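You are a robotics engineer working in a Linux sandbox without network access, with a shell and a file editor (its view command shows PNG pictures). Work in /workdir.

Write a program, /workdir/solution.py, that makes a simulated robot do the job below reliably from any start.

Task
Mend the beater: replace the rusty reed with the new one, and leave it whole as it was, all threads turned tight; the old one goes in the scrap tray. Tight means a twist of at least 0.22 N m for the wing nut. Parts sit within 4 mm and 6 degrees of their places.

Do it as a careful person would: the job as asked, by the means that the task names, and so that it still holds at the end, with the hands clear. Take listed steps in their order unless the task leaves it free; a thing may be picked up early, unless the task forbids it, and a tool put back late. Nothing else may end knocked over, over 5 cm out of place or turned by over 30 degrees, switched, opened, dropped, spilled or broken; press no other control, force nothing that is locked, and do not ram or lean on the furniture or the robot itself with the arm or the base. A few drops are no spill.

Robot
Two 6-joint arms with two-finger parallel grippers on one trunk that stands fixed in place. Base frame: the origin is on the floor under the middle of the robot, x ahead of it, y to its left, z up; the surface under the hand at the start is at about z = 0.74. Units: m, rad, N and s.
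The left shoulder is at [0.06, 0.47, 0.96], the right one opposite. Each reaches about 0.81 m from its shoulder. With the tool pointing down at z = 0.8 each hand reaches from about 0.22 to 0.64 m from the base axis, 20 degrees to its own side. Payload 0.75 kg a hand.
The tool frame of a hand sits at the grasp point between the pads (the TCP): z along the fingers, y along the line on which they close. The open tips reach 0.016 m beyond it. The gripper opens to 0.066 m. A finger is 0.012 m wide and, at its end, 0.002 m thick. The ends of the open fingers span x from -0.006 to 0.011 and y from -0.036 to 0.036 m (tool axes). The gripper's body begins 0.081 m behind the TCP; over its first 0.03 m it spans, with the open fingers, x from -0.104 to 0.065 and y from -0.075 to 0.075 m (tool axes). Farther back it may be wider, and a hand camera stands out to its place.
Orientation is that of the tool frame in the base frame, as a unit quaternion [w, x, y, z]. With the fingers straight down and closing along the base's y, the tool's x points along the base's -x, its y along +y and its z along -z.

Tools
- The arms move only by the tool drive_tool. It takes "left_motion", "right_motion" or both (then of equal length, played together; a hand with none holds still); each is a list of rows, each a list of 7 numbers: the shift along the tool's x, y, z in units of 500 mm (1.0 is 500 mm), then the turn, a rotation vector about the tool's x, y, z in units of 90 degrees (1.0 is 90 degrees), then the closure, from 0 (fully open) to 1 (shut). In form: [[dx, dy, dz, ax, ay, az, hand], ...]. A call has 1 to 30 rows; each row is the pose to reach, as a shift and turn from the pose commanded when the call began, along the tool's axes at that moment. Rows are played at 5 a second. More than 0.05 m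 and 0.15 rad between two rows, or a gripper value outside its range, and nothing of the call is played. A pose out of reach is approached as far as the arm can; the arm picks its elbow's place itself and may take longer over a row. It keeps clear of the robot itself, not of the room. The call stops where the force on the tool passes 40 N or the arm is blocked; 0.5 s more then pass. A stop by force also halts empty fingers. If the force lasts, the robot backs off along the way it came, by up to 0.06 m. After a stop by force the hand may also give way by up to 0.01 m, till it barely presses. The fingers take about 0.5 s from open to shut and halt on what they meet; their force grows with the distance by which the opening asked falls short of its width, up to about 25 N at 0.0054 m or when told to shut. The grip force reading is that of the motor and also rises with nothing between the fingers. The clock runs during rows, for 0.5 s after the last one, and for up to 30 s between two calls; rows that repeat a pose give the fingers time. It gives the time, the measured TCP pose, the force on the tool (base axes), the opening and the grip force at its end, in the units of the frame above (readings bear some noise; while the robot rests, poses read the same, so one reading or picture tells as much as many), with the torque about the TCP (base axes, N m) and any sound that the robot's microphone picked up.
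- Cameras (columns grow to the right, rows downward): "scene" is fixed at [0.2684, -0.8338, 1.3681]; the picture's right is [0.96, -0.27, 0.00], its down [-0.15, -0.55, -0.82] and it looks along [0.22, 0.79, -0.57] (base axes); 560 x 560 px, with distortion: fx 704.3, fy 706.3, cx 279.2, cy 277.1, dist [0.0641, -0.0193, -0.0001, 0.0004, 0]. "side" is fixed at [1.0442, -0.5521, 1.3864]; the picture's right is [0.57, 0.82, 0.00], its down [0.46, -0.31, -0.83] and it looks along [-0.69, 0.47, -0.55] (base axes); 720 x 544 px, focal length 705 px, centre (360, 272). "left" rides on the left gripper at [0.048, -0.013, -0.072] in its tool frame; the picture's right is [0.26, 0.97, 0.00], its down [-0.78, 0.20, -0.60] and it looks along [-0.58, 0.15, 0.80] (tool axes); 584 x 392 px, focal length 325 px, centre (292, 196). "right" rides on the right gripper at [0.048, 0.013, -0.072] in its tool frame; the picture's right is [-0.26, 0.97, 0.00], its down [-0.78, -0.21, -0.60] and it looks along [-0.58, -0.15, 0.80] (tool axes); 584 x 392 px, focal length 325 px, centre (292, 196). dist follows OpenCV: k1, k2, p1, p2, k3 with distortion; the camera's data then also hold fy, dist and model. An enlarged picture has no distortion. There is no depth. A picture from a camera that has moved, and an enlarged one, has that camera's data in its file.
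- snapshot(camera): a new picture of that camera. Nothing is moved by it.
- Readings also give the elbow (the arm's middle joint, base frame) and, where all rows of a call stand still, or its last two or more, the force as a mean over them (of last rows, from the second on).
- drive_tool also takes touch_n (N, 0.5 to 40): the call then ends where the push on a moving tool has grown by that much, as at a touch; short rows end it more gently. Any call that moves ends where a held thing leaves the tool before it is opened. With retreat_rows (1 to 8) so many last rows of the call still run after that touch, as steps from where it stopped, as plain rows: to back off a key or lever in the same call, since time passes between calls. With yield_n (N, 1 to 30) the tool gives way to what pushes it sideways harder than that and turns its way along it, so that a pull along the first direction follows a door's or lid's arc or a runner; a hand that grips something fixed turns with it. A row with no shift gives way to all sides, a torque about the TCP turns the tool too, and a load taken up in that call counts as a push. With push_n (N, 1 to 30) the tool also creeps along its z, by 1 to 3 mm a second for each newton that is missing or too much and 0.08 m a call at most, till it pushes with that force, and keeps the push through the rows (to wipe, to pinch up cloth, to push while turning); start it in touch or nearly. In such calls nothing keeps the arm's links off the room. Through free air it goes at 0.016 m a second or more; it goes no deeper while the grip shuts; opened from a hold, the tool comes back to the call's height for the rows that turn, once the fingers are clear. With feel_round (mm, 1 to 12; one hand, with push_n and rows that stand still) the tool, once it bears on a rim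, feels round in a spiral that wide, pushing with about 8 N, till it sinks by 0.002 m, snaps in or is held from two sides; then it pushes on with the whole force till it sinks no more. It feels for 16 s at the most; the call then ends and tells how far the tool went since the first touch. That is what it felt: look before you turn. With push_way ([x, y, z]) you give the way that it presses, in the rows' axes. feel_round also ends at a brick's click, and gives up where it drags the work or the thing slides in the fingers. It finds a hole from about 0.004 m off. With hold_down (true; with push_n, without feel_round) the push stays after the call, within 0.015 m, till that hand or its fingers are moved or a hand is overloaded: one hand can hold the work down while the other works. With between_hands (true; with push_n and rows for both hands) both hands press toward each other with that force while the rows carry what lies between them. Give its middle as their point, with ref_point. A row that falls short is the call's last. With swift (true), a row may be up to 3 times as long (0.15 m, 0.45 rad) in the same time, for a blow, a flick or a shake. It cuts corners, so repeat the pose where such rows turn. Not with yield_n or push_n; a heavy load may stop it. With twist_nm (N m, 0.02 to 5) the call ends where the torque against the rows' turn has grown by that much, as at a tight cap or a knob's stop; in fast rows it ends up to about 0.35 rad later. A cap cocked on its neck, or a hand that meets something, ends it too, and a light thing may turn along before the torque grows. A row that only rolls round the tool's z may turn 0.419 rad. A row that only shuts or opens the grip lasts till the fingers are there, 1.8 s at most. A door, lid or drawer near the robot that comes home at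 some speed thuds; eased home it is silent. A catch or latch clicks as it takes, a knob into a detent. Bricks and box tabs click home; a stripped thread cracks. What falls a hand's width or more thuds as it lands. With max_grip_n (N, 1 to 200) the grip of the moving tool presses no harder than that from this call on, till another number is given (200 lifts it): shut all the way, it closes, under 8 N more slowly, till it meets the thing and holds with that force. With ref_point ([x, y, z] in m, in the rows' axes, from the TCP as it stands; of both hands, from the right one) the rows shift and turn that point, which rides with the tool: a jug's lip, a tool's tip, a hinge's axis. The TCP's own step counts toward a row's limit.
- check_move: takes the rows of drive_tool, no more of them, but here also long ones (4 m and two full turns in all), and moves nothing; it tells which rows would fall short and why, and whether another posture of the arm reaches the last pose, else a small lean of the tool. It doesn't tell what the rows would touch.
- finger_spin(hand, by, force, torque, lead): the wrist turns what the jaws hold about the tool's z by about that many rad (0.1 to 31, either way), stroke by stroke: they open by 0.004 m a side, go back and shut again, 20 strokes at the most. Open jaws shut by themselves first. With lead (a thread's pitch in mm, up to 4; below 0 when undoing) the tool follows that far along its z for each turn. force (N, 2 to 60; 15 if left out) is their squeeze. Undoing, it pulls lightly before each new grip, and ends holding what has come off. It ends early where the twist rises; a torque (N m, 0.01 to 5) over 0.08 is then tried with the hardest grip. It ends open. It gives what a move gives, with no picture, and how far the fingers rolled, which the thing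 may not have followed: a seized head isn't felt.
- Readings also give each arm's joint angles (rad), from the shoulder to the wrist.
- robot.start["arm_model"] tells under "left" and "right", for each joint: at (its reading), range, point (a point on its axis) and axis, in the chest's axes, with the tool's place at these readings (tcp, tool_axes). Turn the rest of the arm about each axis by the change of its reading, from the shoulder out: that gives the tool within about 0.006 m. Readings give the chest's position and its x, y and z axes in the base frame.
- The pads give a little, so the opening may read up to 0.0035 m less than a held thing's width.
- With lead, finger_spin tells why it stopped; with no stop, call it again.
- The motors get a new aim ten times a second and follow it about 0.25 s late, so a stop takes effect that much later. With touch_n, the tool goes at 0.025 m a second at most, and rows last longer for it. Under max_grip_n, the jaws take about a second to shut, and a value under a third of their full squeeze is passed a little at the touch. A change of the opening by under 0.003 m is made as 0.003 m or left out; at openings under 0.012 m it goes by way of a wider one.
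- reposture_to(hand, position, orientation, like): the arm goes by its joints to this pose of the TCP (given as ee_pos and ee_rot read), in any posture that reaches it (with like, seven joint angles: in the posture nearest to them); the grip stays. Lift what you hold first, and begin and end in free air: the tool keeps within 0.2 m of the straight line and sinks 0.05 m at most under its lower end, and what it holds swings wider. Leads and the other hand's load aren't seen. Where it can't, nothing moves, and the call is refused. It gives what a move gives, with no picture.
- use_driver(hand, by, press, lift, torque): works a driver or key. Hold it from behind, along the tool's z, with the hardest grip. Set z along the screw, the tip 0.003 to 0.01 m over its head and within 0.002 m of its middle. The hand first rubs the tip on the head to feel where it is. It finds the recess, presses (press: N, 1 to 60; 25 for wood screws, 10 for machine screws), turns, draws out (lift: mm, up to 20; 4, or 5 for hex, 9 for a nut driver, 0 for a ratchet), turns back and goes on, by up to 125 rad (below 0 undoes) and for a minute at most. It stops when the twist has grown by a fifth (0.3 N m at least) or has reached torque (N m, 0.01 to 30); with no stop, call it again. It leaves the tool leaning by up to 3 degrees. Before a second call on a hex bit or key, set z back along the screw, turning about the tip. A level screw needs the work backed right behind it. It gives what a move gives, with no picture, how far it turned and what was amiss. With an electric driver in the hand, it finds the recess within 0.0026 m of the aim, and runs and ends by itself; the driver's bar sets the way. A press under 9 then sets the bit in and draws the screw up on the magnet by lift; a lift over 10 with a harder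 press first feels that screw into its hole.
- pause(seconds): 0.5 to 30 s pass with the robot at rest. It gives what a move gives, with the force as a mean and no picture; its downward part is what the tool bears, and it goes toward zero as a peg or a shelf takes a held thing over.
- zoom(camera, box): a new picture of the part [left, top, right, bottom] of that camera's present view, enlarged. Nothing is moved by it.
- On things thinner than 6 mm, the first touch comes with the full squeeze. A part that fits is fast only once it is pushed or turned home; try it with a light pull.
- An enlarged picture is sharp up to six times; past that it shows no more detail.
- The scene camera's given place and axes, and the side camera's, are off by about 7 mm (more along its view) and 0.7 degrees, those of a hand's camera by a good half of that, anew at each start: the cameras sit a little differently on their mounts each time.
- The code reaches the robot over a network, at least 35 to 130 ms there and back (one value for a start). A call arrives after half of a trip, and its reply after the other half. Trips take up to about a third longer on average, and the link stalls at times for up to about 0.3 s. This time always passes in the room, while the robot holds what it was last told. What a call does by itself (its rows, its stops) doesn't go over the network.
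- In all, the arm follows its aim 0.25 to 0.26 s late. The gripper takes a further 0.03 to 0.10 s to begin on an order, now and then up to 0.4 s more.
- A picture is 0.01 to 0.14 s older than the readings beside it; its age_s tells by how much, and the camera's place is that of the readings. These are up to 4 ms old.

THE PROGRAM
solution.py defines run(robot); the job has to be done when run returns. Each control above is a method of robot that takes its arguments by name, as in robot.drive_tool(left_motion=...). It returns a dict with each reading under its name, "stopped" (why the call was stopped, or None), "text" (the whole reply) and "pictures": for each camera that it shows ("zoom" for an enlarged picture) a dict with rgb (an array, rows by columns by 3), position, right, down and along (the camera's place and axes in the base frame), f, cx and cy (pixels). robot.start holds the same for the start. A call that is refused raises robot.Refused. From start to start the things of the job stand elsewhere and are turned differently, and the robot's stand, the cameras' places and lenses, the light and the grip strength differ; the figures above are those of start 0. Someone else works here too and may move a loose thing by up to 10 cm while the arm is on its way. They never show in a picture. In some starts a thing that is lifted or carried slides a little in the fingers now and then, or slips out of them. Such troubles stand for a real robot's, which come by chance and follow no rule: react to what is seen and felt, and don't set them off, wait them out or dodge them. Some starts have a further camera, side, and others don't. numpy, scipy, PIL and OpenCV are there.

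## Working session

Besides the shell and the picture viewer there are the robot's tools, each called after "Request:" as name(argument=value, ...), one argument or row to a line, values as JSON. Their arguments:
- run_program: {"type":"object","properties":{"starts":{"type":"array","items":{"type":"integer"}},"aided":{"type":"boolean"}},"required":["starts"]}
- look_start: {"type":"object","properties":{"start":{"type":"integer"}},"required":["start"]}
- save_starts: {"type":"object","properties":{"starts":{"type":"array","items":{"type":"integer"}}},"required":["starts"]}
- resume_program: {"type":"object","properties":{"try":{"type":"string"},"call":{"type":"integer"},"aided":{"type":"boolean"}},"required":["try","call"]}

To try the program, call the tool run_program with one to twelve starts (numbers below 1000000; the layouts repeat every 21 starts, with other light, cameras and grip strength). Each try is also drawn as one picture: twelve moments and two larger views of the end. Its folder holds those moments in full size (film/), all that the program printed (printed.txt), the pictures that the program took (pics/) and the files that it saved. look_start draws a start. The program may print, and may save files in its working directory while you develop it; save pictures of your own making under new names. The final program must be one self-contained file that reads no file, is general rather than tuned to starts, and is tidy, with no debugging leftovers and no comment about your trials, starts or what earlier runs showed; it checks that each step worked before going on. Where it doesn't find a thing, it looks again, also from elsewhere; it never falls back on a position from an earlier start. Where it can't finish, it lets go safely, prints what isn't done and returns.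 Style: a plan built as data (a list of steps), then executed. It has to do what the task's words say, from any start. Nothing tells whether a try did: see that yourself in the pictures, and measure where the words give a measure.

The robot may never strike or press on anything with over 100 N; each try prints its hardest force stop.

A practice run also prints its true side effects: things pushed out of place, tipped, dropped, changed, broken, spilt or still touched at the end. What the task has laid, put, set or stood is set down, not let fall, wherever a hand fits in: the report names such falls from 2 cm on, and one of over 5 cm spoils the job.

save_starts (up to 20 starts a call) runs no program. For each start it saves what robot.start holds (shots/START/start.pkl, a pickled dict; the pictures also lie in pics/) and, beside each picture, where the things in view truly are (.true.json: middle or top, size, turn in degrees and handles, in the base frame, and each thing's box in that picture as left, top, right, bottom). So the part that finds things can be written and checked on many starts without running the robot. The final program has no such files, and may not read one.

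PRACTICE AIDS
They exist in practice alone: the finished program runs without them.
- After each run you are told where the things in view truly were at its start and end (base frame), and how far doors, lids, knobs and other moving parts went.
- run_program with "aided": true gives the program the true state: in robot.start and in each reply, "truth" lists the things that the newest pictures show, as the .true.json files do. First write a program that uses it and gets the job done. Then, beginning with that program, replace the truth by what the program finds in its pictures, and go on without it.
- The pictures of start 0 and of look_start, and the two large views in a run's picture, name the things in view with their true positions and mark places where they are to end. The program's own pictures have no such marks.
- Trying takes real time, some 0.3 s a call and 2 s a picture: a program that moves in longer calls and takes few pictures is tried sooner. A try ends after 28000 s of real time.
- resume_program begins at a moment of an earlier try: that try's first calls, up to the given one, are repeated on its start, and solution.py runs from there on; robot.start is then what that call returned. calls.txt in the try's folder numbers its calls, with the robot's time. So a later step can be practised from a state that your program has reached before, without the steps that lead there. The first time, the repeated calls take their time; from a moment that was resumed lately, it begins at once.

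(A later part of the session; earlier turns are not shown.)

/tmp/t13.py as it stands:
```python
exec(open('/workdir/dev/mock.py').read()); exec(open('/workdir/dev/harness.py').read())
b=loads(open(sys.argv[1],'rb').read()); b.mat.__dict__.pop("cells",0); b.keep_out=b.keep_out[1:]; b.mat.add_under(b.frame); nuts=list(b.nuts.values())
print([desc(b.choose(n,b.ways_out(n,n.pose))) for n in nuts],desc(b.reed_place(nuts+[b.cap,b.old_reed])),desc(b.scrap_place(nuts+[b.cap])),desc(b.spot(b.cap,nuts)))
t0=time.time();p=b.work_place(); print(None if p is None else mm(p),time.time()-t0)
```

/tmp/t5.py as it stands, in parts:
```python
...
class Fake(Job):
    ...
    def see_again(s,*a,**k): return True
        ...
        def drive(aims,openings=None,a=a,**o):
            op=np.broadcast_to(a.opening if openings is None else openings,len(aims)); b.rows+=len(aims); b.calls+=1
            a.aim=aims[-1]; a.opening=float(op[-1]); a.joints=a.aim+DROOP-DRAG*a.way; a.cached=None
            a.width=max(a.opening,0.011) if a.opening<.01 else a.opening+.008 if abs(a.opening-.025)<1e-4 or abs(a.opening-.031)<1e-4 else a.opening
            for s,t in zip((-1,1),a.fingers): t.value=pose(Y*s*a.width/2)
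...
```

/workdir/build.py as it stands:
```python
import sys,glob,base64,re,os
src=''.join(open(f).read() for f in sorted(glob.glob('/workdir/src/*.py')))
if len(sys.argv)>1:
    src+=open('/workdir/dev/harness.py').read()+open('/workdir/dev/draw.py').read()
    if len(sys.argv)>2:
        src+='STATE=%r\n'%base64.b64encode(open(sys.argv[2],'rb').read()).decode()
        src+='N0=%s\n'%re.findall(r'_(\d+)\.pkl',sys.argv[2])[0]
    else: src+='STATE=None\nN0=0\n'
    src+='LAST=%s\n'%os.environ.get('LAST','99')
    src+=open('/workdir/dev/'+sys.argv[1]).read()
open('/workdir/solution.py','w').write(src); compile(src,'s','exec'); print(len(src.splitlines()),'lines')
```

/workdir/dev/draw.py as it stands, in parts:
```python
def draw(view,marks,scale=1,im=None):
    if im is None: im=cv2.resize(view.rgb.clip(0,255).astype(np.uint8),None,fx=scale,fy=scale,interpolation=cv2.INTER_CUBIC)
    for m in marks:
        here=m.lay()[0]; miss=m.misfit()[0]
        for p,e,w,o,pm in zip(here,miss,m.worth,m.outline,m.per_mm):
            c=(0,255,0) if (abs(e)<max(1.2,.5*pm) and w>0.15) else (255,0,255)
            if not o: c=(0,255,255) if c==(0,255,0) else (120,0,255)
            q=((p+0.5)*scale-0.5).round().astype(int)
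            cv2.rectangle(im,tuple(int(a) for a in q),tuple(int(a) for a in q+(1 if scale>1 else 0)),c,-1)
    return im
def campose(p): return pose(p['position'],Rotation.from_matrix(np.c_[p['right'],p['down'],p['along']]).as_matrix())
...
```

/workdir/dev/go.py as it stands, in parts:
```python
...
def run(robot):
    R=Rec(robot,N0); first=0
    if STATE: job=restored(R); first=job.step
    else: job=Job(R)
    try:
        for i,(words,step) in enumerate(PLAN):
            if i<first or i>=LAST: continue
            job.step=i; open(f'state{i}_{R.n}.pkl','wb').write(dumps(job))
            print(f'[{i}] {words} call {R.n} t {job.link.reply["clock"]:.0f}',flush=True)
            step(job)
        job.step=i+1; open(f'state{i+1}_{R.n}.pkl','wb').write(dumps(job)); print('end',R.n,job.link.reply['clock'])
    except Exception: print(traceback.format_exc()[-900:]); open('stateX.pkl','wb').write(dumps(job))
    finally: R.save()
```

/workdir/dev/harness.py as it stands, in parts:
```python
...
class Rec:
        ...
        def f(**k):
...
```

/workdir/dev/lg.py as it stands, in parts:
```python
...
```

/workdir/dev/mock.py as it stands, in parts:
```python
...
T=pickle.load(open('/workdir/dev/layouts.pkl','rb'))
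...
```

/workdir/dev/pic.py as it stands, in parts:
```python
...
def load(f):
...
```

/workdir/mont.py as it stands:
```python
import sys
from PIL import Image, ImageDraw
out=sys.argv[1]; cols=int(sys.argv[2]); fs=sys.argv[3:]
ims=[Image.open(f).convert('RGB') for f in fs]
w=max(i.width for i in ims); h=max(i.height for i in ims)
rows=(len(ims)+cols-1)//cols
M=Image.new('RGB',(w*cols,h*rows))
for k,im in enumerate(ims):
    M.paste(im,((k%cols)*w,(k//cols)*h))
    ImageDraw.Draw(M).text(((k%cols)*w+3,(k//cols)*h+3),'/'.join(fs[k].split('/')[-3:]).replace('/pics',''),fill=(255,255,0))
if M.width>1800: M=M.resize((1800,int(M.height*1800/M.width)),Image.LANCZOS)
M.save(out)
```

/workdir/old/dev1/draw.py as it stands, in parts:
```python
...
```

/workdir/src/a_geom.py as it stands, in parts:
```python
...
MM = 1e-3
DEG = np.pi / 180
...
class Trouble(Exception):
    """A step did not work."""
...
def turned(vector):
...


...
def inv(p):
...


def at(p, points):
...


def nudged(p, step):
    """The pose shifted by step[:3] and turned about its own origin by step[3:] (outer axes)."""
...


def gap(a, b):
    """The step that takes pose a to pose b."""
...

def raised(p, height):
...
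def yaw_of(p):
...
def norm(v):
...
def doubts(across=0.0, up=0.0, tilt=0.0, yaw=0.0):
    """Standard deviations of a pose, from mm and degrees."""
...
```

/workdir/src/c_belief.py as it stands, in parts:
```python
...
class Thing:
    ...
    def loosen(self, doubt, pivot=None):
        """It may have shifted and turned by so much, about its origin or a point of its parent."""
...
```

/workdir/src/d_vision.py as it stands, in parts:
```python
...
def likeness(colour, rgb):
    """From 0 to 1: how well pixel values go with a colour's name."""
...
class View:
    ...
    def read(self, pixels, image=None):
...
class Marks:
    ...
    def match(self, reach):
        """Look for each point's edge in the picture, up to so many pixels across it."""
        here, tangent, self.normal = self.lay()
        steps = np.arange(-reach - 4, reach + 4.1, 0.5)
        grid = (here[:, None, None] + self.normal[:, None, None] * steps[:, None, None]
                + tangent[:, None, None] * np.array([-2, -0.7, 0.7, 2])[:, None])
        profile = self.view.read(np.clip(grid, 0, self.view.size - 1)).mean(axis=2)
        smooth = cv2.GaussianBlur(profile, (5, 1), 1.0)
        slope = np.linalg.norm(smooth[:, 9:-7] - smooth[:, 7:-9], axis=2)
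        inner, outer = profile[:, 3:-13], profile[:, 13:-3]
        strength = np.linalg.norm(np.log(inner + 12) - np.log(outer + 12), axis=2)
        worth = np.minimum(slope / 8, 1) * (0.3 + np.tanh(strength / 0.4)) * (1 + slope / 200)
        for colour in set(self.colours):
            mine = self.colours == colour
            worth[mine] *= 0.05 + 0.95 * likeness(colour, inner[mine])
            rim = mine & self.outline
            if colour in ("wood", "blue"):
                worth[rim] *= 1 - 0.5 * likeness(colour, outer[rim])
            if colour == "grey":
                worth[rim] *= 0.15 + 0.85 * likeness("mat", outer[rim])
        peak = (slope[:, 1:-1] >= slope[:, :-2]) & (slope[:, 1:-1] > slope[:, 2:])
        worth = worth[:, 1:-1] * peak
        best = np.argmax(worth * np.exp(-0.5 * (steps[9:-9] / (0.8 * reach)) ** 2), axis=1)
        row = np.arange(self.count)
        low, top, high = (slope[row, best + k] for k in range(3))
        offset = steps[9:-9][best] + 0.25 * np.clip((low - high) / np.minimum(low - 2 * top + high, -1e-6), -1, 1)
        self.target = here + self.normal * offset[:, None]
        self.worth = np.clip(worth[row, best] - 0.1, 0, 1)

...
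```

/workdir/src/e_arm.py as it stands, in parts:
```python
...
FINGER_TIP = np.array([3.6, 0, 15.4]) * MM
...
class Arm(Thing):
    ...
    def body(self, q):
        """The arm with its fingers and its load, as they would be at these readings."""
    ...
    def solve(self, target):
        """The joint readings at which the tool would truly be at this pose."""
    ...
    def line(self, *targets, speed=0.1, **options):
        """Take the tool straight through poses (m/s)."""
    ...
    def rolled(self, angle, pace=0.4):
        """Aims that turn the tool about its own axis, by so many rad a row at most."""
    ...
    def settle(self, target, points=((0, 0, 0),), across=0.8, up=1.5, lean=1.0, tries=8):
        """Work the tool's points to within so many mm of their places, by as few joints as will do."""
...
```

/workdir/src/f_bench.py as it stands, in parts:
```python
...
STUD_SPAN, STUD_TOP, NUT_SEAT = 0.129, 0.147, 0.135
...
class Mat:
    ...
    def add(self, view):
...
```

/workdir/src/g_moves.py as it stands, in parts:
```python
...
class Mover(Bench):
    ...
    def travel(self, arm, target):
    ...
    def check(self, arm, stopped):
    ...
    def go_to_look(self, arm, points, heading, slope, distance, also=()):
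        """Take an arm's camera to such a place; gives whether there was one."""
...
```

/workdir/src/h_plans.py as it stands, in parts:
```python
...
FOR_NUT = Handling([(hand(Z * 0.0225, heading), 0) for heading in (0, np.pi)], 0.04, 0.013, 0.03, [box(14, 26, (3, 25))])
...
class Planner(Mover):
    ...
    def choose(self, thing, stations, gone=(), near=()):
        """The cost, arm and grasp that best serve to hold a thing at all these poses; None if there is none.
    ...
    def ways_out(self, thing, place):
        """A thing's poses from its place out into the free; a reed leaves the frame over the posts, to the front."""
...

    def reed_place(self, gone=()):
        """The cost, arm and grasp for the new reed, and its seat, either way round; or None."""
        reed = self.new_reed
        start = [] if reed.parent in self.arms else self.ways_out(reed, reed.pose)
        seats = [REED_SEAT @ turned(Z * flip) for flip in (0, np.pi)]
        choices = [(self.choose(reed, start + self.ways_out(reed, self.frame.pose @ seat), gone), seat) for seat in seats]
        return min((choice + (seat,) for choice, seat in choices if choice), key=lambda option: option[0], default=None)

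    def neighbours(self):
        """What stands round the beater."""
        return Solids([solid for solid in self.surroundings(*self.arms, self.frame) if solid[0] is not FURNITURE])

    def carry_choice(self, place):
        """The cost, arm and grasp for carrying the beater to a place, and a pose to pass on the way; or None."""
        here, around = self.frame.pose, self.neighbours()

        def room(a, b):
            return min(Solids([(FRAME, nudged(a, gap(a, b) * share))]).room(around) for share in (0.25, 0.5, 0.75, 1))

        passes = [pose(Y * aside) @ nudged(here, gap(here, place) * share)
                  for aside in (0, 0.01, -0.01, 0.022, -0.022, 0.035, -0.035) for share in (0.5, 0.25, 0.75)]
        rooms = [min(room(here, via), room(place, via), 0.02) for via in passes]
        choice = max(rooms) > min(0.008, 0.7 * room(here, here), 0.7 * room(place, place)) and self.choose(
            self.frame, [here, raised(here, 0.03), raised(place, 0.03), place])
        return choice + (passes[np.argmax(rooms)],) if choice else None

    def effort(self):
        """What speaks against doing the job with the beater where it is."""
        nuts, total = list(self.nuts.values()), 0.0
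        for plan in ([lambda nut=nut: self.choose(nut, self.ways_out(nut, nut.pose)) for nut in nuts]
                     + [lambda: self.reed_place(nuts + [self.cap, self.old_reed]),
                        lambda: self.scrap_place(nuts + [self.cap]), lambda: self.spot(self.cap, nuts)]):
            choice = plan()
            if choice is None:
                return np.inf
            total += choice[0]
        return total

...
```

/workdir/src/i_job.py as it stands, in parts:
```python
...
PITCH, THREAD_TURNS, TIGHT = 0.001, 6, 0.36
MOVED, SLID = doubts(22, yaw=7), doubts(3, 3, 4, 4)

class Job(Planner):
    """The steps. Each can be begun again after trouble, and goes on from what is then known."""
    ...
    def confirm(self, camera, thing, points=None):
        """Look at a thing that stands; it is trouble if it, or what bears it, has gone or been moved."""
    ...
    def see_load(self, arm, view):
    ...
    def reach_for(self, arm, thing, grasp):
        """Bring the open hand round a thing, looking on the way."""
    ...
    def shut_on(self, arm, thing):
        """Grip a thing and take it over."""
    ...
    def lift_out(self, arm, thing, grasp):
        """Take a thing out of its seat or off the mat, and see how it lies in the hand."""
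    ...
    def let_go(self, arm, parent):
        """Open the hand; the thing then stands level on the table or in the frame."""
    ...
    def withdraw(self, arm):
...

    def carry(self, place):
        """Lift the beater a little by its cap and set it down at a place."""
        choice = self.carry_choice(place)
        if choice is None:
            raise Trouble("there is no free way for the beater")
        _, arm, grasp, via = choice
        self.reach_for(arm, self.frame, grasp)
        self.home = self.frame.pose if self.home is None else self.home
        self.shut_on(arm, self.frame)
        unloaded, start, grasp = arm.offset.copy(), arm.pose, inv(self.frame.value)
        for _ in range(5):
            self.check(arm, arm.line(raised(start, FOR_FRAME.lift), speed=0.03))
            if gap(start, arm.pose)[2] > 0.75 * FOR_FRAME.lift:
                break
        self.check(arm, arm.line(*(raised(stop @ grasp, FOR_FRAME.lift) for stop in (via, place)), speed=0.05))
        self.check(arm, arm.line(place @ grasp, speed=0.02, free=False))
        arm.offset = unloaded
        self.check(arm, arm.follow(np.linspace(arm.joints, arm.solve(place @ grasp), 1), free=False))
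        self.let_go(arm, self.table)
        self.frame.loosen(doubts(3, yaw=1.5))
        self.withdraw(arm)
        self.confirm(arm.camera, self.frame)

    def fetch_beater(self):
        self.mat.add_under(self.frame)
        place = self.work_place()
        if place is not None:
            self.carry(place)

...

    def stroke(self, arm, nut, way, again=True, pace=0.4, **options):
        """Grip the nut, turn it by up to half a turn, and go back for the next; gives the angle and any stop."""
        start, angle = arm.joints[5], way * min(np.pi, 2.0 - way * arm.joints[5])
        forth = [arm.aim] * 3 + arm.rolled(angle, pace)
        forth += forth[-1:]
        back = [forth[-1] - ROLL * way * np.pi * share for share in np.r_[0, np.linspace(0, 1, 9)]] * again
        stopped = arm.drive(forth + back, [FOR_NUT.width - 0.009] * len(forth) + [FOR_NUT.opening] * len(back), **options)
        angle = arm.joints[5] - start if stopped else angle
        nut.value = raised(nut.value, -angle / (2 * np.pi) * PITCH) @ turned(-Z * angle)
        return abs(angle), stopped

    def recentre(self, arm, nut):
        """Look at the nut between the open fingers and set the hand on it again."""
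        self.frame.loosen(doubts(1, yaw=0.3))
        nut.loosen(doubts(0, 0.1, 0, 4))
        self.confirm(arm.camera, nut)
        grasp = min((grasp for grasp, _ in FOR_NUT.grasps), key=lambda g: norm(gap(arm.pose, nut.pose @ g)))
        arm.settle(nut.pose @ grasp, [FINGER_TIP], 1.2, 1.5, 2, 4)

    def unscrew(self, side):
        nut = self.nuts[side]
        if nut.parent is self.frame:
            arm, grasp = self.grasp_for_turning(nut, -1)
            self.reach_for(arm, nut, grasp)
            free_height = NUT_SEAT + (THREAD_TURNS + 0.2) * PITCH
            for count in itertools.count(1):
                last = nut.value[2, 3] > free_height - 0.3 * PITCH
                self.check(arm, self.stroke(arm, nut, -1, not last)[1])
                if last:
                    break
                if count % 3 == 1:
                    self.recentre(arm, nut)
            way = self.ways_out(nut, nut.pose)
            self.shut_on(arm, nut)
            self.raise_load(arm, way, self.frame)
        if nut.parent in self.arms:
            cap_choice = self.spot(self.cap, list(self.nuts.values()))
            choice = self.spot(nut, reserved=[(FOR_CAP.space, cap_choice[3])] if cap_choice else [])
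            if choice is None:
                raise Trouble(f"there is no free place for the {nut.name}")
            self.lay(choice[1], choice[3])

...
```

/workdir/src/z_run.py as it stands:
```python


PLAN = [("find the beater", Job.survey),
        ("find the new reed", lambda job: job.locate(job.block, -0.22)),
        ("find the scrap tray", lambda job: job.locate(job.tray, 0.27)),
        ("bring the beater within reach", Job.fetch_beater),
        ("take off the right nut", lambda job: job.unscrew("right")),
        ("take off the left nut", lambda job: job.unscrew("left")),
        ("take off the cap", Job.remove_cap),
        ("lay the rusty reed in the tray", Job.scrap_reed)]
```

```bash
cd /workdir && python dev/lg.py runs/009_start6 37 99 'wing nut' | cut -c1-230; tail -22 runs/009_start6/sees.txt | cut -c1-150; python mont.py /tmp/m.png 3 $(ls runs/009_start6/see*.jpg | tail -9)
```

```text
37 l t101 11 [  38.4   91.9 -151.8   -0.9  -15.    50.     0. ] p [ 299.7  380.4 1098.8] F [ 0.5 -0.3 -4.8] T [-0.02, -0.25, 0.03] w 0.066 0.1 [410. 174. 885.]-90/0 [410. -84. 885.]-90/0  
38 r t105 13 [-283.6  117.6  168.2    3.     7.9   50.3    0. ] p [404.7 -82.4 968.8] F [-7.6 -9.7 -2.3] T [-0.12, 0.21, 0.02] w 0.066 0.1 [410. 174. 885.]-90/0 [410. -84. 885.]-90/0  
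39 snapshot right
40 r t109 5 [-5.3 -1.2 54.3 -0.4 -0.3 -0.3  0.2] p [413.5 -82.2 919.5] F [2.5 1.9 4. ] T [-0.12, 0.19, -0.04] w 0.053 0.0 [410. 174. 885.]-90/0 [410. -84. 885.]-90/0  
41 snapshot right
42 r t112 6 [ 5.5  0.8 25.  -0.1  0.4 -0.4  0.2] p [412.6 -82.1 895.6] F [0.2 0.6 3.6] T [-0.2, 0.05, -0.03] w 0.053 0.0 [410. 174. 885.]-90/0 [410. -84. 885.]-90/0  
43 snapshot right
44 r t114 2 [ 2.3 -1.8 -0.   0.5  0.7 -0.1  0.2] p [408.7 -84.5 892.2] F [-5.2 -5.8 -0.4] T [0.11, -0.11, 0.01] w 0.053 0.0 [410. 174. 885.]-90/0 [410. -84. 885.]-90/0  
45 r t115 2 [ -4.7   2.  -16.2  -1.6  -2.1   0.7   0.2] p [410.8 -83.  894.8] F [ 6.7  8.2 -1.1] T [-0.1, 0.17, 0.01] w 0.053 0.0 [410. 174. 885.]-90/0 [410. -84. 885.]-90/0  
46 r t121 22 [ 0.   0.   0.   0.   0.  16.6  0.2] p [410.6 -83.2 896. ] F [ 4.1  3.9 -2.2] T [0.09, -0.11, 0.0] w 0.0528 0.0 [410. 174. 885.]-90/0 [410. -84. 886.]73/0  
47 snapshot right
48 r t128 22 [0.  0.  0.  0.  0.  0.  0.2] p [410.9 -83.1 897.8] F [ 0.  -0.6 -2.3] T [0.04, -0.14, 0.03] w 0.0528 0.1 [410. 174. 885.]-90/0 [410. -84. 886.]-109/0  
49 r t134 22 [0.  0.  0.  0.  0.  0.  0.2] p [411.1 -82.8 899.2] F [ 6.6  7.2 -0.8] T [-0.01, 0.0, 0.02] w 0.0528 0.1 [410. 174. 885.]-90/0 [410. -84. 887.]70/0  
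50 r t140 22 [0.  0.  0.  0.  0.  0.  0.2] p [411.3 -82.4 900.1] F [ 6.7  9.  -0.7] T [-0.15, 0.13, -0.01] w 0.0528 0.0 [410. 174. 885.]-90/0 [410. -84. 887.]-112/0  
51 snapshot right
52 r t143 2 [ 0.2 -0.4 -2.1 -0.5 -0.6  4.5  0.2] p [411.4 -83.  898. ] F [ 9.7 11.6  0.2] T [-0.07, 0.16, -0.02] w 0.0528 0.0 [410. 174. 885.]-90/0 [410. -84. 887.]-112/0  
53 r t144 2 [ 1.9 -0.4  1.1  0.1  0.5  0.2  0.2] p [411.  -83.1 897.4] F [ 9.5 11.1 -0.7] T [-0.11, 0.0, 0.04] w 0.0528 0.0 [410. 174. 885.]-90/0 [410. -84. 887.]-112/0  
54 r t149 22 [0.  0.  0.  0.  0.  0.  0.2] p [409.3 -82.3 898.3] F [ 6.1  6.1 -1.5] T [-0.03, 0.11, -0.01] w 0.0528 0.1 [410. 174. 885.]-90/0 [410. -84. 887.]66/0  
55 r t155 22 [0.  0.  0.  0.  0.  0.  0.2] p [410.1 -83.4 899.3] F [6.9 6.1 0. ] T [-0.02, 0.13, -0.05] w 0.0528 0.1 [410. 174. 885.]-90/0 [411. -84. 888.]-115/0  
56 r t160 22 [0.  0.  0.  0.  0.  0.  0.2] p [410.  -83.6 900.3] F [ 0.2 -0.3 -2.7] T [0.04, -0.16, 0.03] w 0.053 0.1 [411. 174. 885.]-90/0 [411. -84. 888.]62/0  
57 snapshot right
58 r t163 2 [-1.2 -1.  -0.8 -0.3 -0.5  5.1  0.2] p [410.8 -82.7 900.2] F [ 9.2 10.9  0.5] T [-0.14, 0.22, -0.01] w 0.053 0.0 [411. 174. 885.]-90/0 [411. -84. 888.]62/0  
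59 r t164 2 [-0.4 -1.   2.   0.1 -0.2  0.7  0.2] p [411.5 -84.7 897.9] F [ 5.6  5.3 -1.7] T [0.17, -0.02, 0.0] w 0.053 0.0 [411. 174. 885.]-90/0 [411. -84. 888.]62/0  
60 r t165 2 [ 2.2  0.5 -0.  -0.1  0.6  0.2  0.2] p [409.9 -84.3 896.4] F [ 9.8 10.5 -0.1] T [-0.23, 0.08, 0.0] w 0.053 0.1 [411. 174. 885.]-90/0 [411. -84. 888.]62/0  
61 r t166 2 [-0.2  0.8 -1.5 -0.3 -0.1  0.   0.2] p [409.7 -84.4 896.6] F [ 1.6  2.3 -4. ] T [0.16, -0.2, 0.01] w 0.053 0.1 [411. 174. 885.]-90/0 [411. -84. 888.]62/0  
62 r t172 22 [0.  0.  0.  0.  0.  0.  0.2] p [409.3 -84.2 897.9] F [ 3.   4.5 -2.5] T [0.13, -0.17, 0.04] w 0.0528 0.1 [412. 173. 885.]-91/0 [409. -85. 889.]-119/0  
63 r t178 22 [0.  0.  0.  0.  0.  0.  0.2] p [409.3 -83.3 900. ] F [ 5.5  6.8 -1.6] T [-0.08, 0.0, 0.03] w 0.0528 0.0 [413. 173. 885.]-91/0 [409. -85. 889.]58/0  
64 r t183 22 [0.  0.  0.  0.  0.  0.  0.2] p [409.5 -83.9 900.4] F [ 2.2  2.3 -1.2] T [0.04, 0.01, 0.0] w 0.0528 0.0 [413. 173. 885.]-91/0 [409. -85. 890.]-123/0  
65 snapshot right
66 r t186 2 [ 0.7 -1.4 -3.8  0.   0.2  4.4  0.2] p [409.7 -83.9 901.2] F [ 7.4  9.7 -1.1] T [0.15, -0.07, 0.04] w 0.0528 0.1 [413. 173. 885.]-91/0 [409. -85. 890.]-123/0  
67 r t188 2 [ 0.2 -1.3  1.3  0.3  0.   0.7  0.2] p [409.2 -84.6 901.3] F [ 6.3  8.9 -0.7] T [0.08, -0.16, 0.02] w 0.0528 0.0 [413. 173. 885.]-91/0 [409. -85. 890.]-123/0  
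68 r t189 2 [-0.   0.6  1.7 -0.3 -0.  -0.   0.2] p [408.8 -84.9 900.1] F [ 7.3  7.8 -1. ] T [-0.14, 0.07, 0.01] w 0.0528 0.1 [413. 173. 885.]-91/0 [409. -85. 890.]-123/0  
69 r t194 22 [0.  0.  0.  0.  0.  0.  0.2] p [407.5 -85.3 899.5] F [ 3.8  3.9 -2.6] T [0.11, -0.09, -0.02] w 0.0528 0.0 [414. 173. 885.]-91/0 [409. -85. 890.]55/0  
70 r t200 22 [0.  0.  0.  0.  0.  0.  0.2] p [407.2 -85.  901. ] F [ 1.3  0.  -2. ] T [-0.09, 0.02, 0.01] w 0.0528 0.0 [416. 172. 885.]-92/0 [408. -86. 891.]-128/0  
71 r t205 22 [0.  0.  0.  0.  0.  0.  0.2] p [407.4 -86.  902.3] F [ 0.  -0.3 -2.3] T [-0.06, -0.03, -0.04] w 0.0528 0.2 [416. 172. 885.]-92/0 [408. -86. 891.]52/0  
72 snapshot right
73 r t208 2 [ 0.5 -1.4 -0.8 -0.3 -0.   5.   0.2] p [406.6 -85.8 901.5] F [ 8.   8.7 -0.9] T [-0.08, 0.2, -0.02] w 0.0528 0.2 [416. 172. 885.]-92/0 [408. -86. 891.]52/0  
74 r t210 2 [-1.8  0.5 -0.  -0.2 -0.5  0.3  0.2] p [407.4 -87.  899.9] F [10.2 10.9 -0.3] T [-0.1, 0.22, -0.02] w 0.0528 0.0 [416. 172. 885.]-92/0 [408. -86. 891.]52/0  
75 r t211 2 [ 0.8  0.9 -0.  -0.3 -0.   0.   0.2] p [407.5 -86.8 900.1] F [ 4.2  5.3 -1.6] T [-0.15, 0.16, -0.02] w 0.0528 0.0 [416. 172. 885.]-92/0 [408. -86. 891.]52/0  
76 r t212 2 [ 0.7  0.7 -0.  -0.2 -0.   0.   0.2] p [407.5 -86.6 900.4] F [ 1.8  2.2 -2.4] T [-0.03, 0.06, 0.03] w 0.0528 0.1 [416. 172. 885.]-92/0 [408. -86. 891.]52/0  
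77 r t215 12 [   0.     0.     0.    -0.     0.  -180.     0.5] p [406.4 -85.3 901.7] F [-1.1 -0.3  0.4] T [0.12, -0.18, 0.0] w 0.039 27.1 [416. 172. 885.]-92/0 [408. -87. 893.]-129/4  
78 r t216 4 [0.  0.  0.  0.  0.  0.  0.5] p [406.4 -85.2 902. ] F [-1.3 -0.3  0.6] T [0.14, -0.14, 0.02] w 0.039 26.6 [416. 172. 885.]-92/0 [408. -87. 893.]-129/4  
79 r t218 7 [ -0.2  -3.9 -35.2   0.7   0.3   0.2   0.5] p [407.9 -83.3 929.8] F [ 0.9  0.6 -4.2] T [0.23, -0.08, 0.0] w 0.039 27.5 [416. 172. 885.]-92/0 [409. -85. 920.]-129/5  
80 snapshot right
81 r t229 30 [-58.6 109.4  -2.1  -1.7   2.6 198.6   0.5] p [ 295.  -129.5  932.1] F [ 5.7  8.3 -0.2] T [-0.13, 0.19, -0.07] w 0.039 27.6 [416. 172. 885.]-92/0 [ 294. -130.  923.]33/1  
82 r t232 12 [  1.1 -33.3 147.    1.6  -0.6  32.5   0.5] p [ 275.9 -141.7  794.4] F [1.  1.2 1.6] T [-0.24, 0.09, 0.03] w 0.039 27.0 [416. 172. 885.]-92/0 [ 276. -141.  785.]0/2  
83 snapshot right
84 r t234 5 [-2.5 -2.7 28.5  0.4 -0.4 -0.6  0.5] p [ 273.9 -143.8  764.5] F [1.9 1.2 4. ] T [-0.14, 0.15, -0.04] w 0.039 27.0 [416. 172. 885.]-92/0 [ 273. -143.  756.]0/2  
85 r t236 4 [ 2.8  4.8  4.3 -0.5  0.3 -0.1  0.5] p [ 274.1 -143.5  759.5] F [-5.  -6.9 10.1] T [-0.16, 0.15, -0.07] w 0.039 27.2 [416. 172. 885.]-92/0 [ 274. -143.  751.]0/2  
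86 r t238 3 [0.  0.  0.  0.  0.  0.  0.2] p [ 274.1 -143.3  759.6] F [ 1.6  2.8 -0.4] T [-0.17, 0.07, 0.05] w 0.0528 0.1 [416. 172. 885.]-92/0 [ 274. -143.  750.]0/0  
87 r t240 7 [  3.9   3.7 -72.2  -1.    1.1   0.1   0.2] p [ 275.  -143.4  819.4] F [-0.3 -0.6 -5.3] T [0.14, -0.15, 0.08] w 0.0528 0.0 [416. 172. 885.]-92/0 [ 274. -143.  750.]0/0  
88 snapshot right
see0034_020 left  scrap tray ok=True n=137 share=0.99 surprise=5.7 moved=[-1.39 -4.94 -2.72  0.19  0.35 -0.01] prior=[22.07 22.04  1.16  0.19  0.22  7
see0036_021 left  scrap tray ok=True n=143 share=0.98 surprise=7.0 moved=[ 0.4   1.78 -1.    0.03  0.03  0.03] prior=[1.1  1.06 0.66 0.2  0.17 0.17] 0
see0039_022 right beater+cap ok=True n=84 share=0.94 surprise=0.5 moved=[ 0.44  0.11  0.51  0.05 -0.02 -0.05] prior=[1.36 1.3  1.06 0.19 0.19 0.13] 0.
see0039_023 right right nut ok=True n=37 share=0.95 surprise=1.3 moved=[ 0.05 -0.12 -0.38  0.02 -0.02 -0.13] prior=[0.19 0.14 0.53 0.08 0.11 3.  ] 0.0
see0041_024 right beater+cap ok=True n=82 share=0.90 surprise=1.3 moved=[ 0.59 -0.24  0.45  0.   -0.07  0.01] prior=[0.9  0.85 0.81 0.14 0.15 0.11] 0.
see0041_025 right right nut ok=True n=54 share=1.00 surprise=1.0 moved=[ 0.05 -0.05 -0.25 -0.   -0.01  0.17] prior=[0.17 0.12 0.39 0.08 0.11 0.33] 0.0
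see0043_026 right beater+cap ok=True n=83 share=0.96 surprise=2.2 moved=[ 0.64  0.47  0.7   0.08 -0.09 -0.01] prior=[0.66 0.62 0.62 0.11 0.13 0.1 ] 0.
see0043_027 right right nut ok=True n=66 share=0.95 surprise=1.3 moved=[ 0.02 -0.04 -0.18 -0.   -0.01 -0.01] prior=[0.16 0.11 0.29 0.06 0.1  0.22] 0.0
see0047_028 right beater+cap ok=True n=83 share=0.92 surprise=0.8 moved=[-0.44 -0.74 -0.05 -0.02  0.03  0.09] prior=[1.16 1.14 0.53 0.1  0.12 0.32] 0.
see0047_029 right right nut ok=True n=69 share=0.88 surprise=0.4 moved=[-0.05 -0.01  0.02  0.   -0.04 -0.5 ] prior=[0.15 0.14 0.31 0.07 0.1  4.01] 0.0
see0051_030 right beater+cap ok=True n=76 share=0.92 surprise=0.6 moved=[0.03 0.73 0.13 0.03 0.   0.09] prior=[1.12 1.07 0.4  0.08 0.1  0.33] 0.6s
see0051_031 right right nut ok=True n=75 share=0.87 surprise=1.5 moved=[-0.02  0.02  0.09 -0.   -0.01 -4.69] prior=[0.15 0.17 0.28 0.07 0.09 4.02] 0.0
see0057_032 right beater+cap ok=True n=78 share=0.91 surprise=0.5 moved=[ 0.77 -0.2   0.02 -0.   -0.03  0.04] prior=[1.16 1.11 0.48 0.09 0.11 0.34] 0.
see0057_033 right right nut ok=True n=77 share=0.88 surprise=3.3 moved=[-0.03 -0.1  -0.19  0.01 -0.02 -6.  ] prior=[0.15 0.18 0.32 0.08 0.09 4.02] 0.0
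see0065_034 right beater+cap ok=True n=78 share=0.88 surprise=5.0 moved=[-0.5  -0.58  0.28  0.03  0.06 -0.6 ] prior=[1.21 1.16 0.56 0.1  0.11 0.34] 0.
see0065_035 right right nut ok=True n=80 share=0.79 surprise=2.8 moved=[-0.05 -0.17 -0.13  0.03 -0.03 -4.49] prior=[0.15 0.21 0.35 0.08 0.09 4.02] 0.1
see0072_036 right beater+cap ok=True n=78 share=0.87 surprise=4.4 moved=[ 0.12 -1.09  0.15  0.01  0.02 -0.59] prior=[1.2  1.13 0.53 0.1  0.11 0.35] 0.
see0072_037 right right nut ok=True n=79 share=0.84 surprise=6.8 moved=[-0.1   0.16 -0.4  -0.07 -0.03 -5.29] prior=[0.16 0.21 0.35 0.08 0.09 4.02] 0.0
see0080_038 right beater+cap ok=True n=131 share=0.83 surprise=5.3 moved=[ 2.64  0.29  0.53  0.04 -0.19 -0.8 ] prior=[1.59 1.5  0.89 0.19 0.19 0.46] 0
see0080_039 right right nut ok=True n=69 share=0.99 surprise=4.3 moved=[-0.48  0.84  0.62  2.69 -1.27  0.42] prior=[1.15 1.22 0.92 1.66 1.66 1.69] 0.5
see0083_040 right right nut ok=False n=69 share=0.54 surprise=0.2 moved=[-0.01  0.02  0.03 -0.06  0.16 -0.1 ] prior=[0.11 0.17 0.38 0.5  0.63 0.42] 0.
see0088_041 right right nut ok=False n=49 share=0.59 surprise=0.4 moved=[-0.36  0.92  0.11  0.04 -0.01 -0.01] prior=[1.64 1.69 0.77 0.2  0.16 1.56] 0.
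```

View /tmp/m.png

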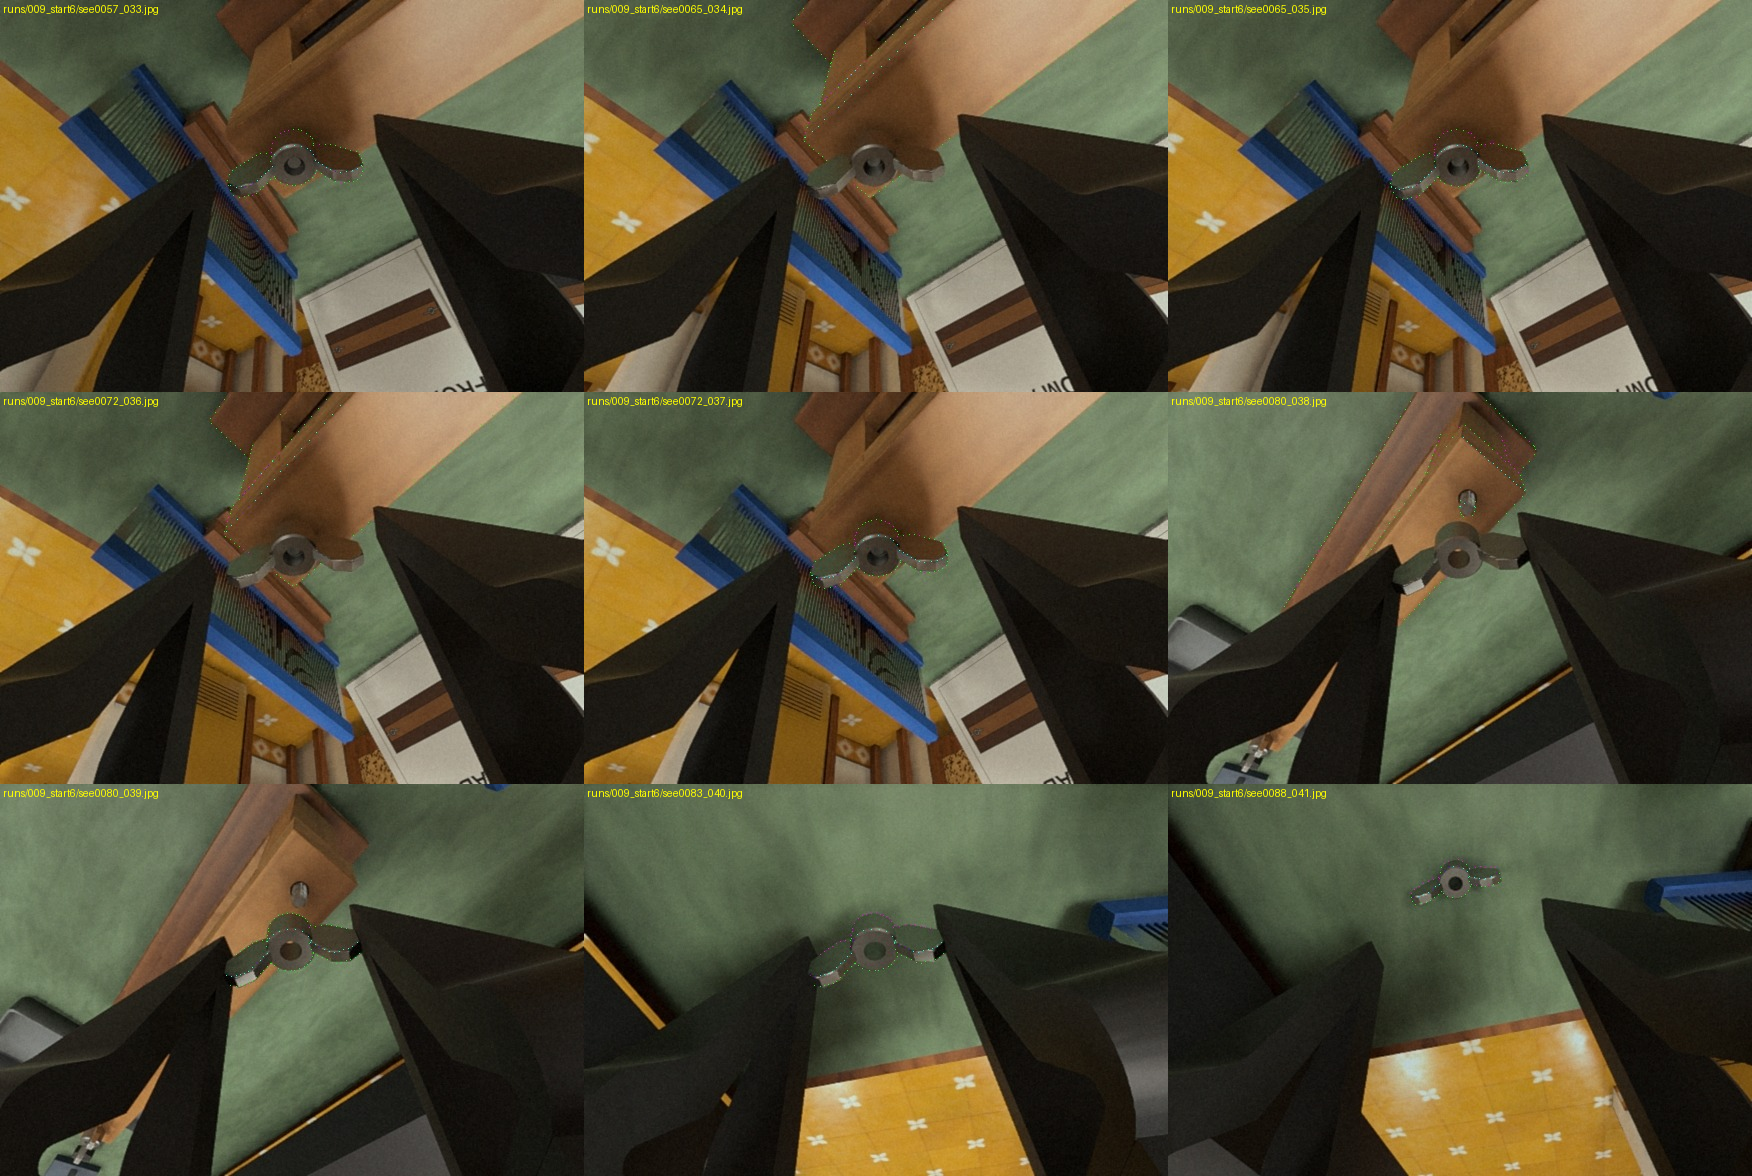

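```bash
cd /workdir && python - <<'E'
p='src/d_vision.py'; s=open(p).read()
s=s.replace('''            worth[mine] *= 0.05 + 0.95 * likeness(colour, inner[mine])
''','''            anyway = 0.7 if colour == "metal" else 0.05       # metal mirrors what is round it
            worth[mine] *= anyway + (1 - anyway) * likeness(colour, inner[mine])
''')
open(p,'w').write(s)

p='src/i_job.py'; s=open(p).read()
a=s.index('    def carry(self, place):'); b=s.index('    def fetch_beater')
s=s[:a]+'''    def slide(self, place):
        """Take the beater by its cap and slide it over the mat to a place; it is too heavy to be lifted."""
        choice = self.slide_choice(place)
        if choice is None:
            raise Trouble("there is no free way for the beater")
        _, arm, grasp, via = choice
        self.reach_for(arm, self.frame, grasp)
        self.home = self.frame.pose if self.home is None else self.home
        self.shut_on(arm, self.frame)
        grasp = inv(self.frame.value)
        for stop in (via, place):
            for _ in range(4):
                if not arm.line(raised(stop @ grasp, 0.003), speed=0.03, free=False):
                    break
        arm.line(raised(arm.pose, gap(arm.pose, place @ grasp)[2]), free=False)
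        self.let_go(arm, self.table)
        self.frame.loosen(doubts(3, yaw=1.5))
        self.withdraw(arm)
        self.confirm(arm.camera, self.frame)
        if norm(gap(self.frame.pose, place) * (1, 1, 0, 0, 0, 0.15)) > 0.02:
            raise Trouble("the beater did not get to its place")

'''+s[b:]
s=s.replace('self.carry(','self.slide(')
a=s.index('    def stroke(self'); b=s.index('    def recentre')
s=s[:a]+'''    def stroke(self, arm, nut, way, pace=0.4, **options):
        """Grip the nut and turn it by up to half a turn; gives why the robot stopped, if it did."""
        start, aims = arm.joints[5], arm.rolled(way * min(np.pi, 2.0 - way * arm.joints[5]), pace)
        stopped = arm.drive([arm.aim] * 3 + aims, FOR_NUT.width - 0.009, **options)
        angle = arm.joints[5] - start
        nut.value = raised(nut.value, -angle / (2 * np.pi) * PITCH) @ turned(-Z * angle)
        return stopped

    def wind_back(self, arm, way):
        """Open the hand and roll it back to the nut's other wings."""
        self.check(arm, arm.drive([arm.aim] * 2 + arm.rolled(-way * np.pi), FOR_NUT.opening))

'''+s[b:]
s=s.replace('''                last = nut.value[2, 3] > free_height - 0.3 * PITCH
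                self.check(arm, self.stroke(arm, nut, -1, not last)[1])
                if last:
                    break
                if count''','''                self.check(arm, self.stroke(arm, nut, -1))
                if nut.value[2, 3] > free_height:
                    break
                self.wind_back(arm, -1)
                if count''')
s=s.replace("free_height = NUT_SEAT + (THREAD_TURNS + 0.2) * PITCH","free_height = NUT_SEAT + (THREAD_TURNS + 0.4) * PITCH")
s+='''
    # ---- fitting

    def post_watcher(self, arm, points, last):
        """The cameras that watch the load go to its last pose: its own hand's, and the other's from the side."""
        other, room = self.other(arm), arm.body(arm.solve(last @ inv(arm.load.value)))
        posted = self.go_to_look(other, points, yaw_of(self.frame.pose) - 40 * DEG * other.sign, 60 * DEG, 0.24, room)
        return [arm.camera] + [other.camera] * posted

    def watch(self, arm, cameras, points):
        """See how the load lies to the frame; either may have been nudged."""
        self.frame.loosen(doubts(0.5, yaw=0.2))
        arm.load.loosen(doubts(0.2, 0.3, 0.4, 0.3), FINGER_TIP)
        frame_shown = load_shown = False
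        for camera in cameras:
            view = self.view(camera, None if camera is arm.camera else points)
            frame_shown |= self.see_again(view, self.frame, NUDGED)
            load_shown |= self.see_load(arm, view)
        if not frame_shown:
            self.astray.add(self.frame)
        if not (frame_shown and load_shown):
            raise Trouble(f"the {(arm.load if frame_shown else self.frame).name} does not show")

    def misfit(self, thing, goal, keys):
        """By how much a thing's key points miss their places at a goal on the frame."""
        return at(inv(self.frame.pose) @ thing.pose, keys) - at(goal, keys)

    def align(self, arm, goal, keys, cameras, points, across):
        """Look and correct until the load's key points are within so many mm of a goal on the frame."""
        thing = arm.load
        for attempt in range(5):
            self.watch(arm, cameras, points)
            miss = self.misfit(thing, goal, keys) / MM
            if np.hypot(*miss.T[:2]).max() < across * (1.1 + 0.15 * attempt) and np.abs(miss[:, 2]).max() < 2.5:
                return
            arm.settle(self.frame.pose @ goal @ inv(thing.value), at(thing.value, keys), across, 2.0, 1.5)

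    def insert(self, arm, seat, keys, entries, across):
        """Lower the load into its seat on the frame, aligning it just above each entry on the way."""
        thing = arm.load
        points = at(self.frame.pose @ seat, keys + Z * entries[-1])
        points = np.concatenate([points + Z * 0.025, points - Z * 0.025])
        cameras = self.post_watcher(arm, points, self.frame.pose @ seat)

        def lower(height, **options):
            return arm.line(self.frame.pose @ raised(seat, height) @ inv(thing.value), **options)

        for entry, end in zip(entries, [height + 0.004 for height in entries[1:]] + [-0.001]):
            for attempt in range(5):
                self.check(arm, lower(entry + 0.004, speed=0.03))
                self.align(arm, raised(seat, entry + 0.0035), keys, cameras, points, across)
                lower(max(end, entry - 0.009), speed=0.012, free=False)
                self.watch(arm, cameras, points)
                if self.misfit(thing, seat, keys)[:, 2].max() < entry - 0.003:
                    break
            else:
                raise Trouble(f"the {thing.name} does not go in")
            lower(end, speed=0.02, free=False)
        return cameras, points

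    def fit(self, arm, seat, keys, entries, across):
        """Put the load into its seat, let go, and see that it sits there."""
        thing, way = arm.load, self.ways_out(arm.load, self.frame.pose @ seat)
        self.travel(arm, way[-1] @ inv(thing.value))
        self.watch(arm, [arm.camera], None)
        way = self.ways_out(thing, self.frame.pose @ seat)
        self.check(arm, arm.line(*[place @ inv(thing.value) for place in way[:0:-1]], speed=0.04))
        cameras, points = self.insert(arm, seat, keys, entries, across)
        self.let_go(arm, self.frame)
        self.withdraw(arm)
        thing.loosen(doubts(0.5, 3, 1.5, 0.3))
        for camera in cameras:
            self.confirm(camera, thing, None if camera is arm.camera else points)
        print("   sits", self.misfit(thing, seat, keys) / MM)
        if np.abs(self.misfit(thing, seat, keys)).max() > 0.003:
            raise Trouble(f"the {thing.name} does not sit in its place")

    def fit_reed(self):
        reed = self.new_reed
        for _ in range(2):
            choice = self.reed_place()
            if choice is None:
                raise Trouble("no arm can take the new reed to the frame")
            _, arm, grasp, seat = choice
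            if reed.parent is not arm:
                self.lift_out(arm, reed, grasp)
        self.fit(arm, seat, np.array([0.114 * Y, -0.114 * Y]), [0.081, 0.0125], 0.9)

    def fit_cap(self):
        cap = self.cap
        for _ in range(2):
            choice = self.cap_place()
            if choice is None:
                raise Trouble("no arm can take the cap to the frame")
            _, arm, grasp, seat = choice
            if cap.parent is not arm:
                self.lift_out(arm, cap, grasp)
        self.fit(arm, seat, np.array([STUD_SPAN * Y, -STUD_SPAN * Y]), [0.036, 0.009], 0.7)
'''
s=s.replace("MOVED, SLID = doubts(22, yaw=7), doubts(3, 3, 4, 4)","MOVED, NUDGED, SLID = doubts(22, yaw=7), doubts(5, yaw=2), doubts(3, 3, 4, 4)")
open(p,'w').write(s)

p='src/h_plans.py'; s=open(p).read()
s=s.replace('carry_choice','slide_choice').replace('for carrying the beater','for sliding the beater')
s=s.replace('''self.frame, [here, raised(here, 0.03), raised(place, 0.03), place])''','''self.frame, [here, raised(here, 0.02), place])''')
a=s.index('    def reed_place'); b=s.index('    def neighbours')
s=s[:a]+'''    def seat_for(self, part, gone=()):
        """The cost, arm and grasp for putting a part on the frame, and its seat, either way round; or None."""
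        start = [] if part.parent in self.arms else self.ways_out(part, part.pose)
        seats = [self.seat(part) @ turned(Z * flip) for flip in (0, np.pi)]
        choices = [(self.choose(part, start + self.ways_out(part, self.frame.pose @ seat), gone), seat) for seat in seats]
        return min((choice + (seat,) for choice, seat in choices if choice), key=lambda option: option[0], default=None)

'''+s[b:]
s=s.replace('self.reed_place(nuts','self.seat_for(self.new_reed, nuts')
open(p,'w').write(s)
p='src/i_job.py'; s=open(p).read()
a=s.index('    def fit_reed')
s=s[:a]+'''    def take_for_frame(self, part):
        """Pick a part up so that it can be put on the frame; gives the arm and the seat."""
        for _ in range(2):
            choice = self.seat_for(part)
            if choice is None:
                raise Trouble(f"no arm can take the {part.name} to the frame")
            _, arm, grasp, seat = choice
            if part.parent is not arm:
                self.lift_out(arm, part, grasp)
        return arm, seat

    def fit_reed(self):
        self.fit(*self.take_for_frame(self.new_reed), np.array([0.114 * Y, -0.114 * Y]), [0.081, 0.0125], 0.9)

    def fit_cap(self):
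        self.fit(*self.take_for_frame(self.cap), np.array([STUD_SPAN * Y, -STUD_SPAN * Y]), [0.036, 0.009], 0.7)
'''
open(p,'w').write(s)
p='src/z_run.py'; s=open(p).read()
s=s.replace('''Job.scrap_reed)]''','''Job.scrap_reed),
        ("set the new reed in the frame", Job.fit_reed),
        ("put the cap back", Job.fit_cap)]''')
open(p,'w').write(s)
E
sed -i 's/b.reed_place(/b.seat_for(b.new_reed,/; s/carry_choice/slide_choice/' /tmp/t3.py /tmp/t13.py; python /tmp/t5.py 6 19 1 2>&1 | tail; ls runs/009_start*/state*
```

```text
   sits [[ 0.2  -0.04 -0.  ]
 [ 0.11 -0.04  0.  ]]
   sits [[ 0.05 -0.07 -0.  ]
 [ 0.14 -0.07  0.  ]]
19 [42, 53, 64, 81, 175, 276, 295, 325, 367, 404] pics 80 nuts [[485.0, 134.0], [485.0, -143.0]] 8s
   sits [[ 0.02 -0.02  0.  ]
 [ 0.03 -0.02 -0.  ]]
   sits [[ 0.13 -0.06  0.  ]
 [-0.01 -0.06 -0.  ]]
1 [46, 56, 64, 83, 176, 280, 307, 340, 379, 414] pics 80 nuts [[320.0, 199.0], [500.0, -159.0]] 7s
runs/009_start1/state0_0.pkl
runs/009_start1/state1_24.pkl
runs/009_start1/state2_30.pkl
runs/009_start1/state3_38.pkl
runs/009_start1/stateX.pkl
runs/009_start10/state0_0.pkl
runs/009_start10/state1_25.pkl
runs/009_start10/state2_31.pkl
runs/009_start10/state3_37.pkl
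runs/009_start10/stateX.pkl
runs/009_start19/state0_0.pkl
runs/009_start19/state1_24.pkl
runs/009_start19/state2_30.pkl
runs/009_start19/state3_36.pkl
runs/009_start19/stateX.pkl
runs/009_start6/state0_0.pkl
runs/009_start6/state1_25.pkl
runs/009_start6/state2_31.pkl
runs/009_start6/state3_37.pkl
runs/009_start6/state4_37.pkl
runs/009_start6/stateX.pkl
```

```bash
cd /workdir && sed -i 's/except Exception: print(traceback.format_exc()\[-900:\])/except Exception: print(brief())/' dev/go.py && cat >> dev/harness.py <<'E'
def brief():
    import sys
    t, e, tb = sys.exc_info(); return ' > '.join(f'{f.name}:{f.lineno}' for f in traceback.extract_tb(tb)[1:]) + f' {t.__name__}: {e}'
E
python build.py go.py
```

```text
1734 lines
```

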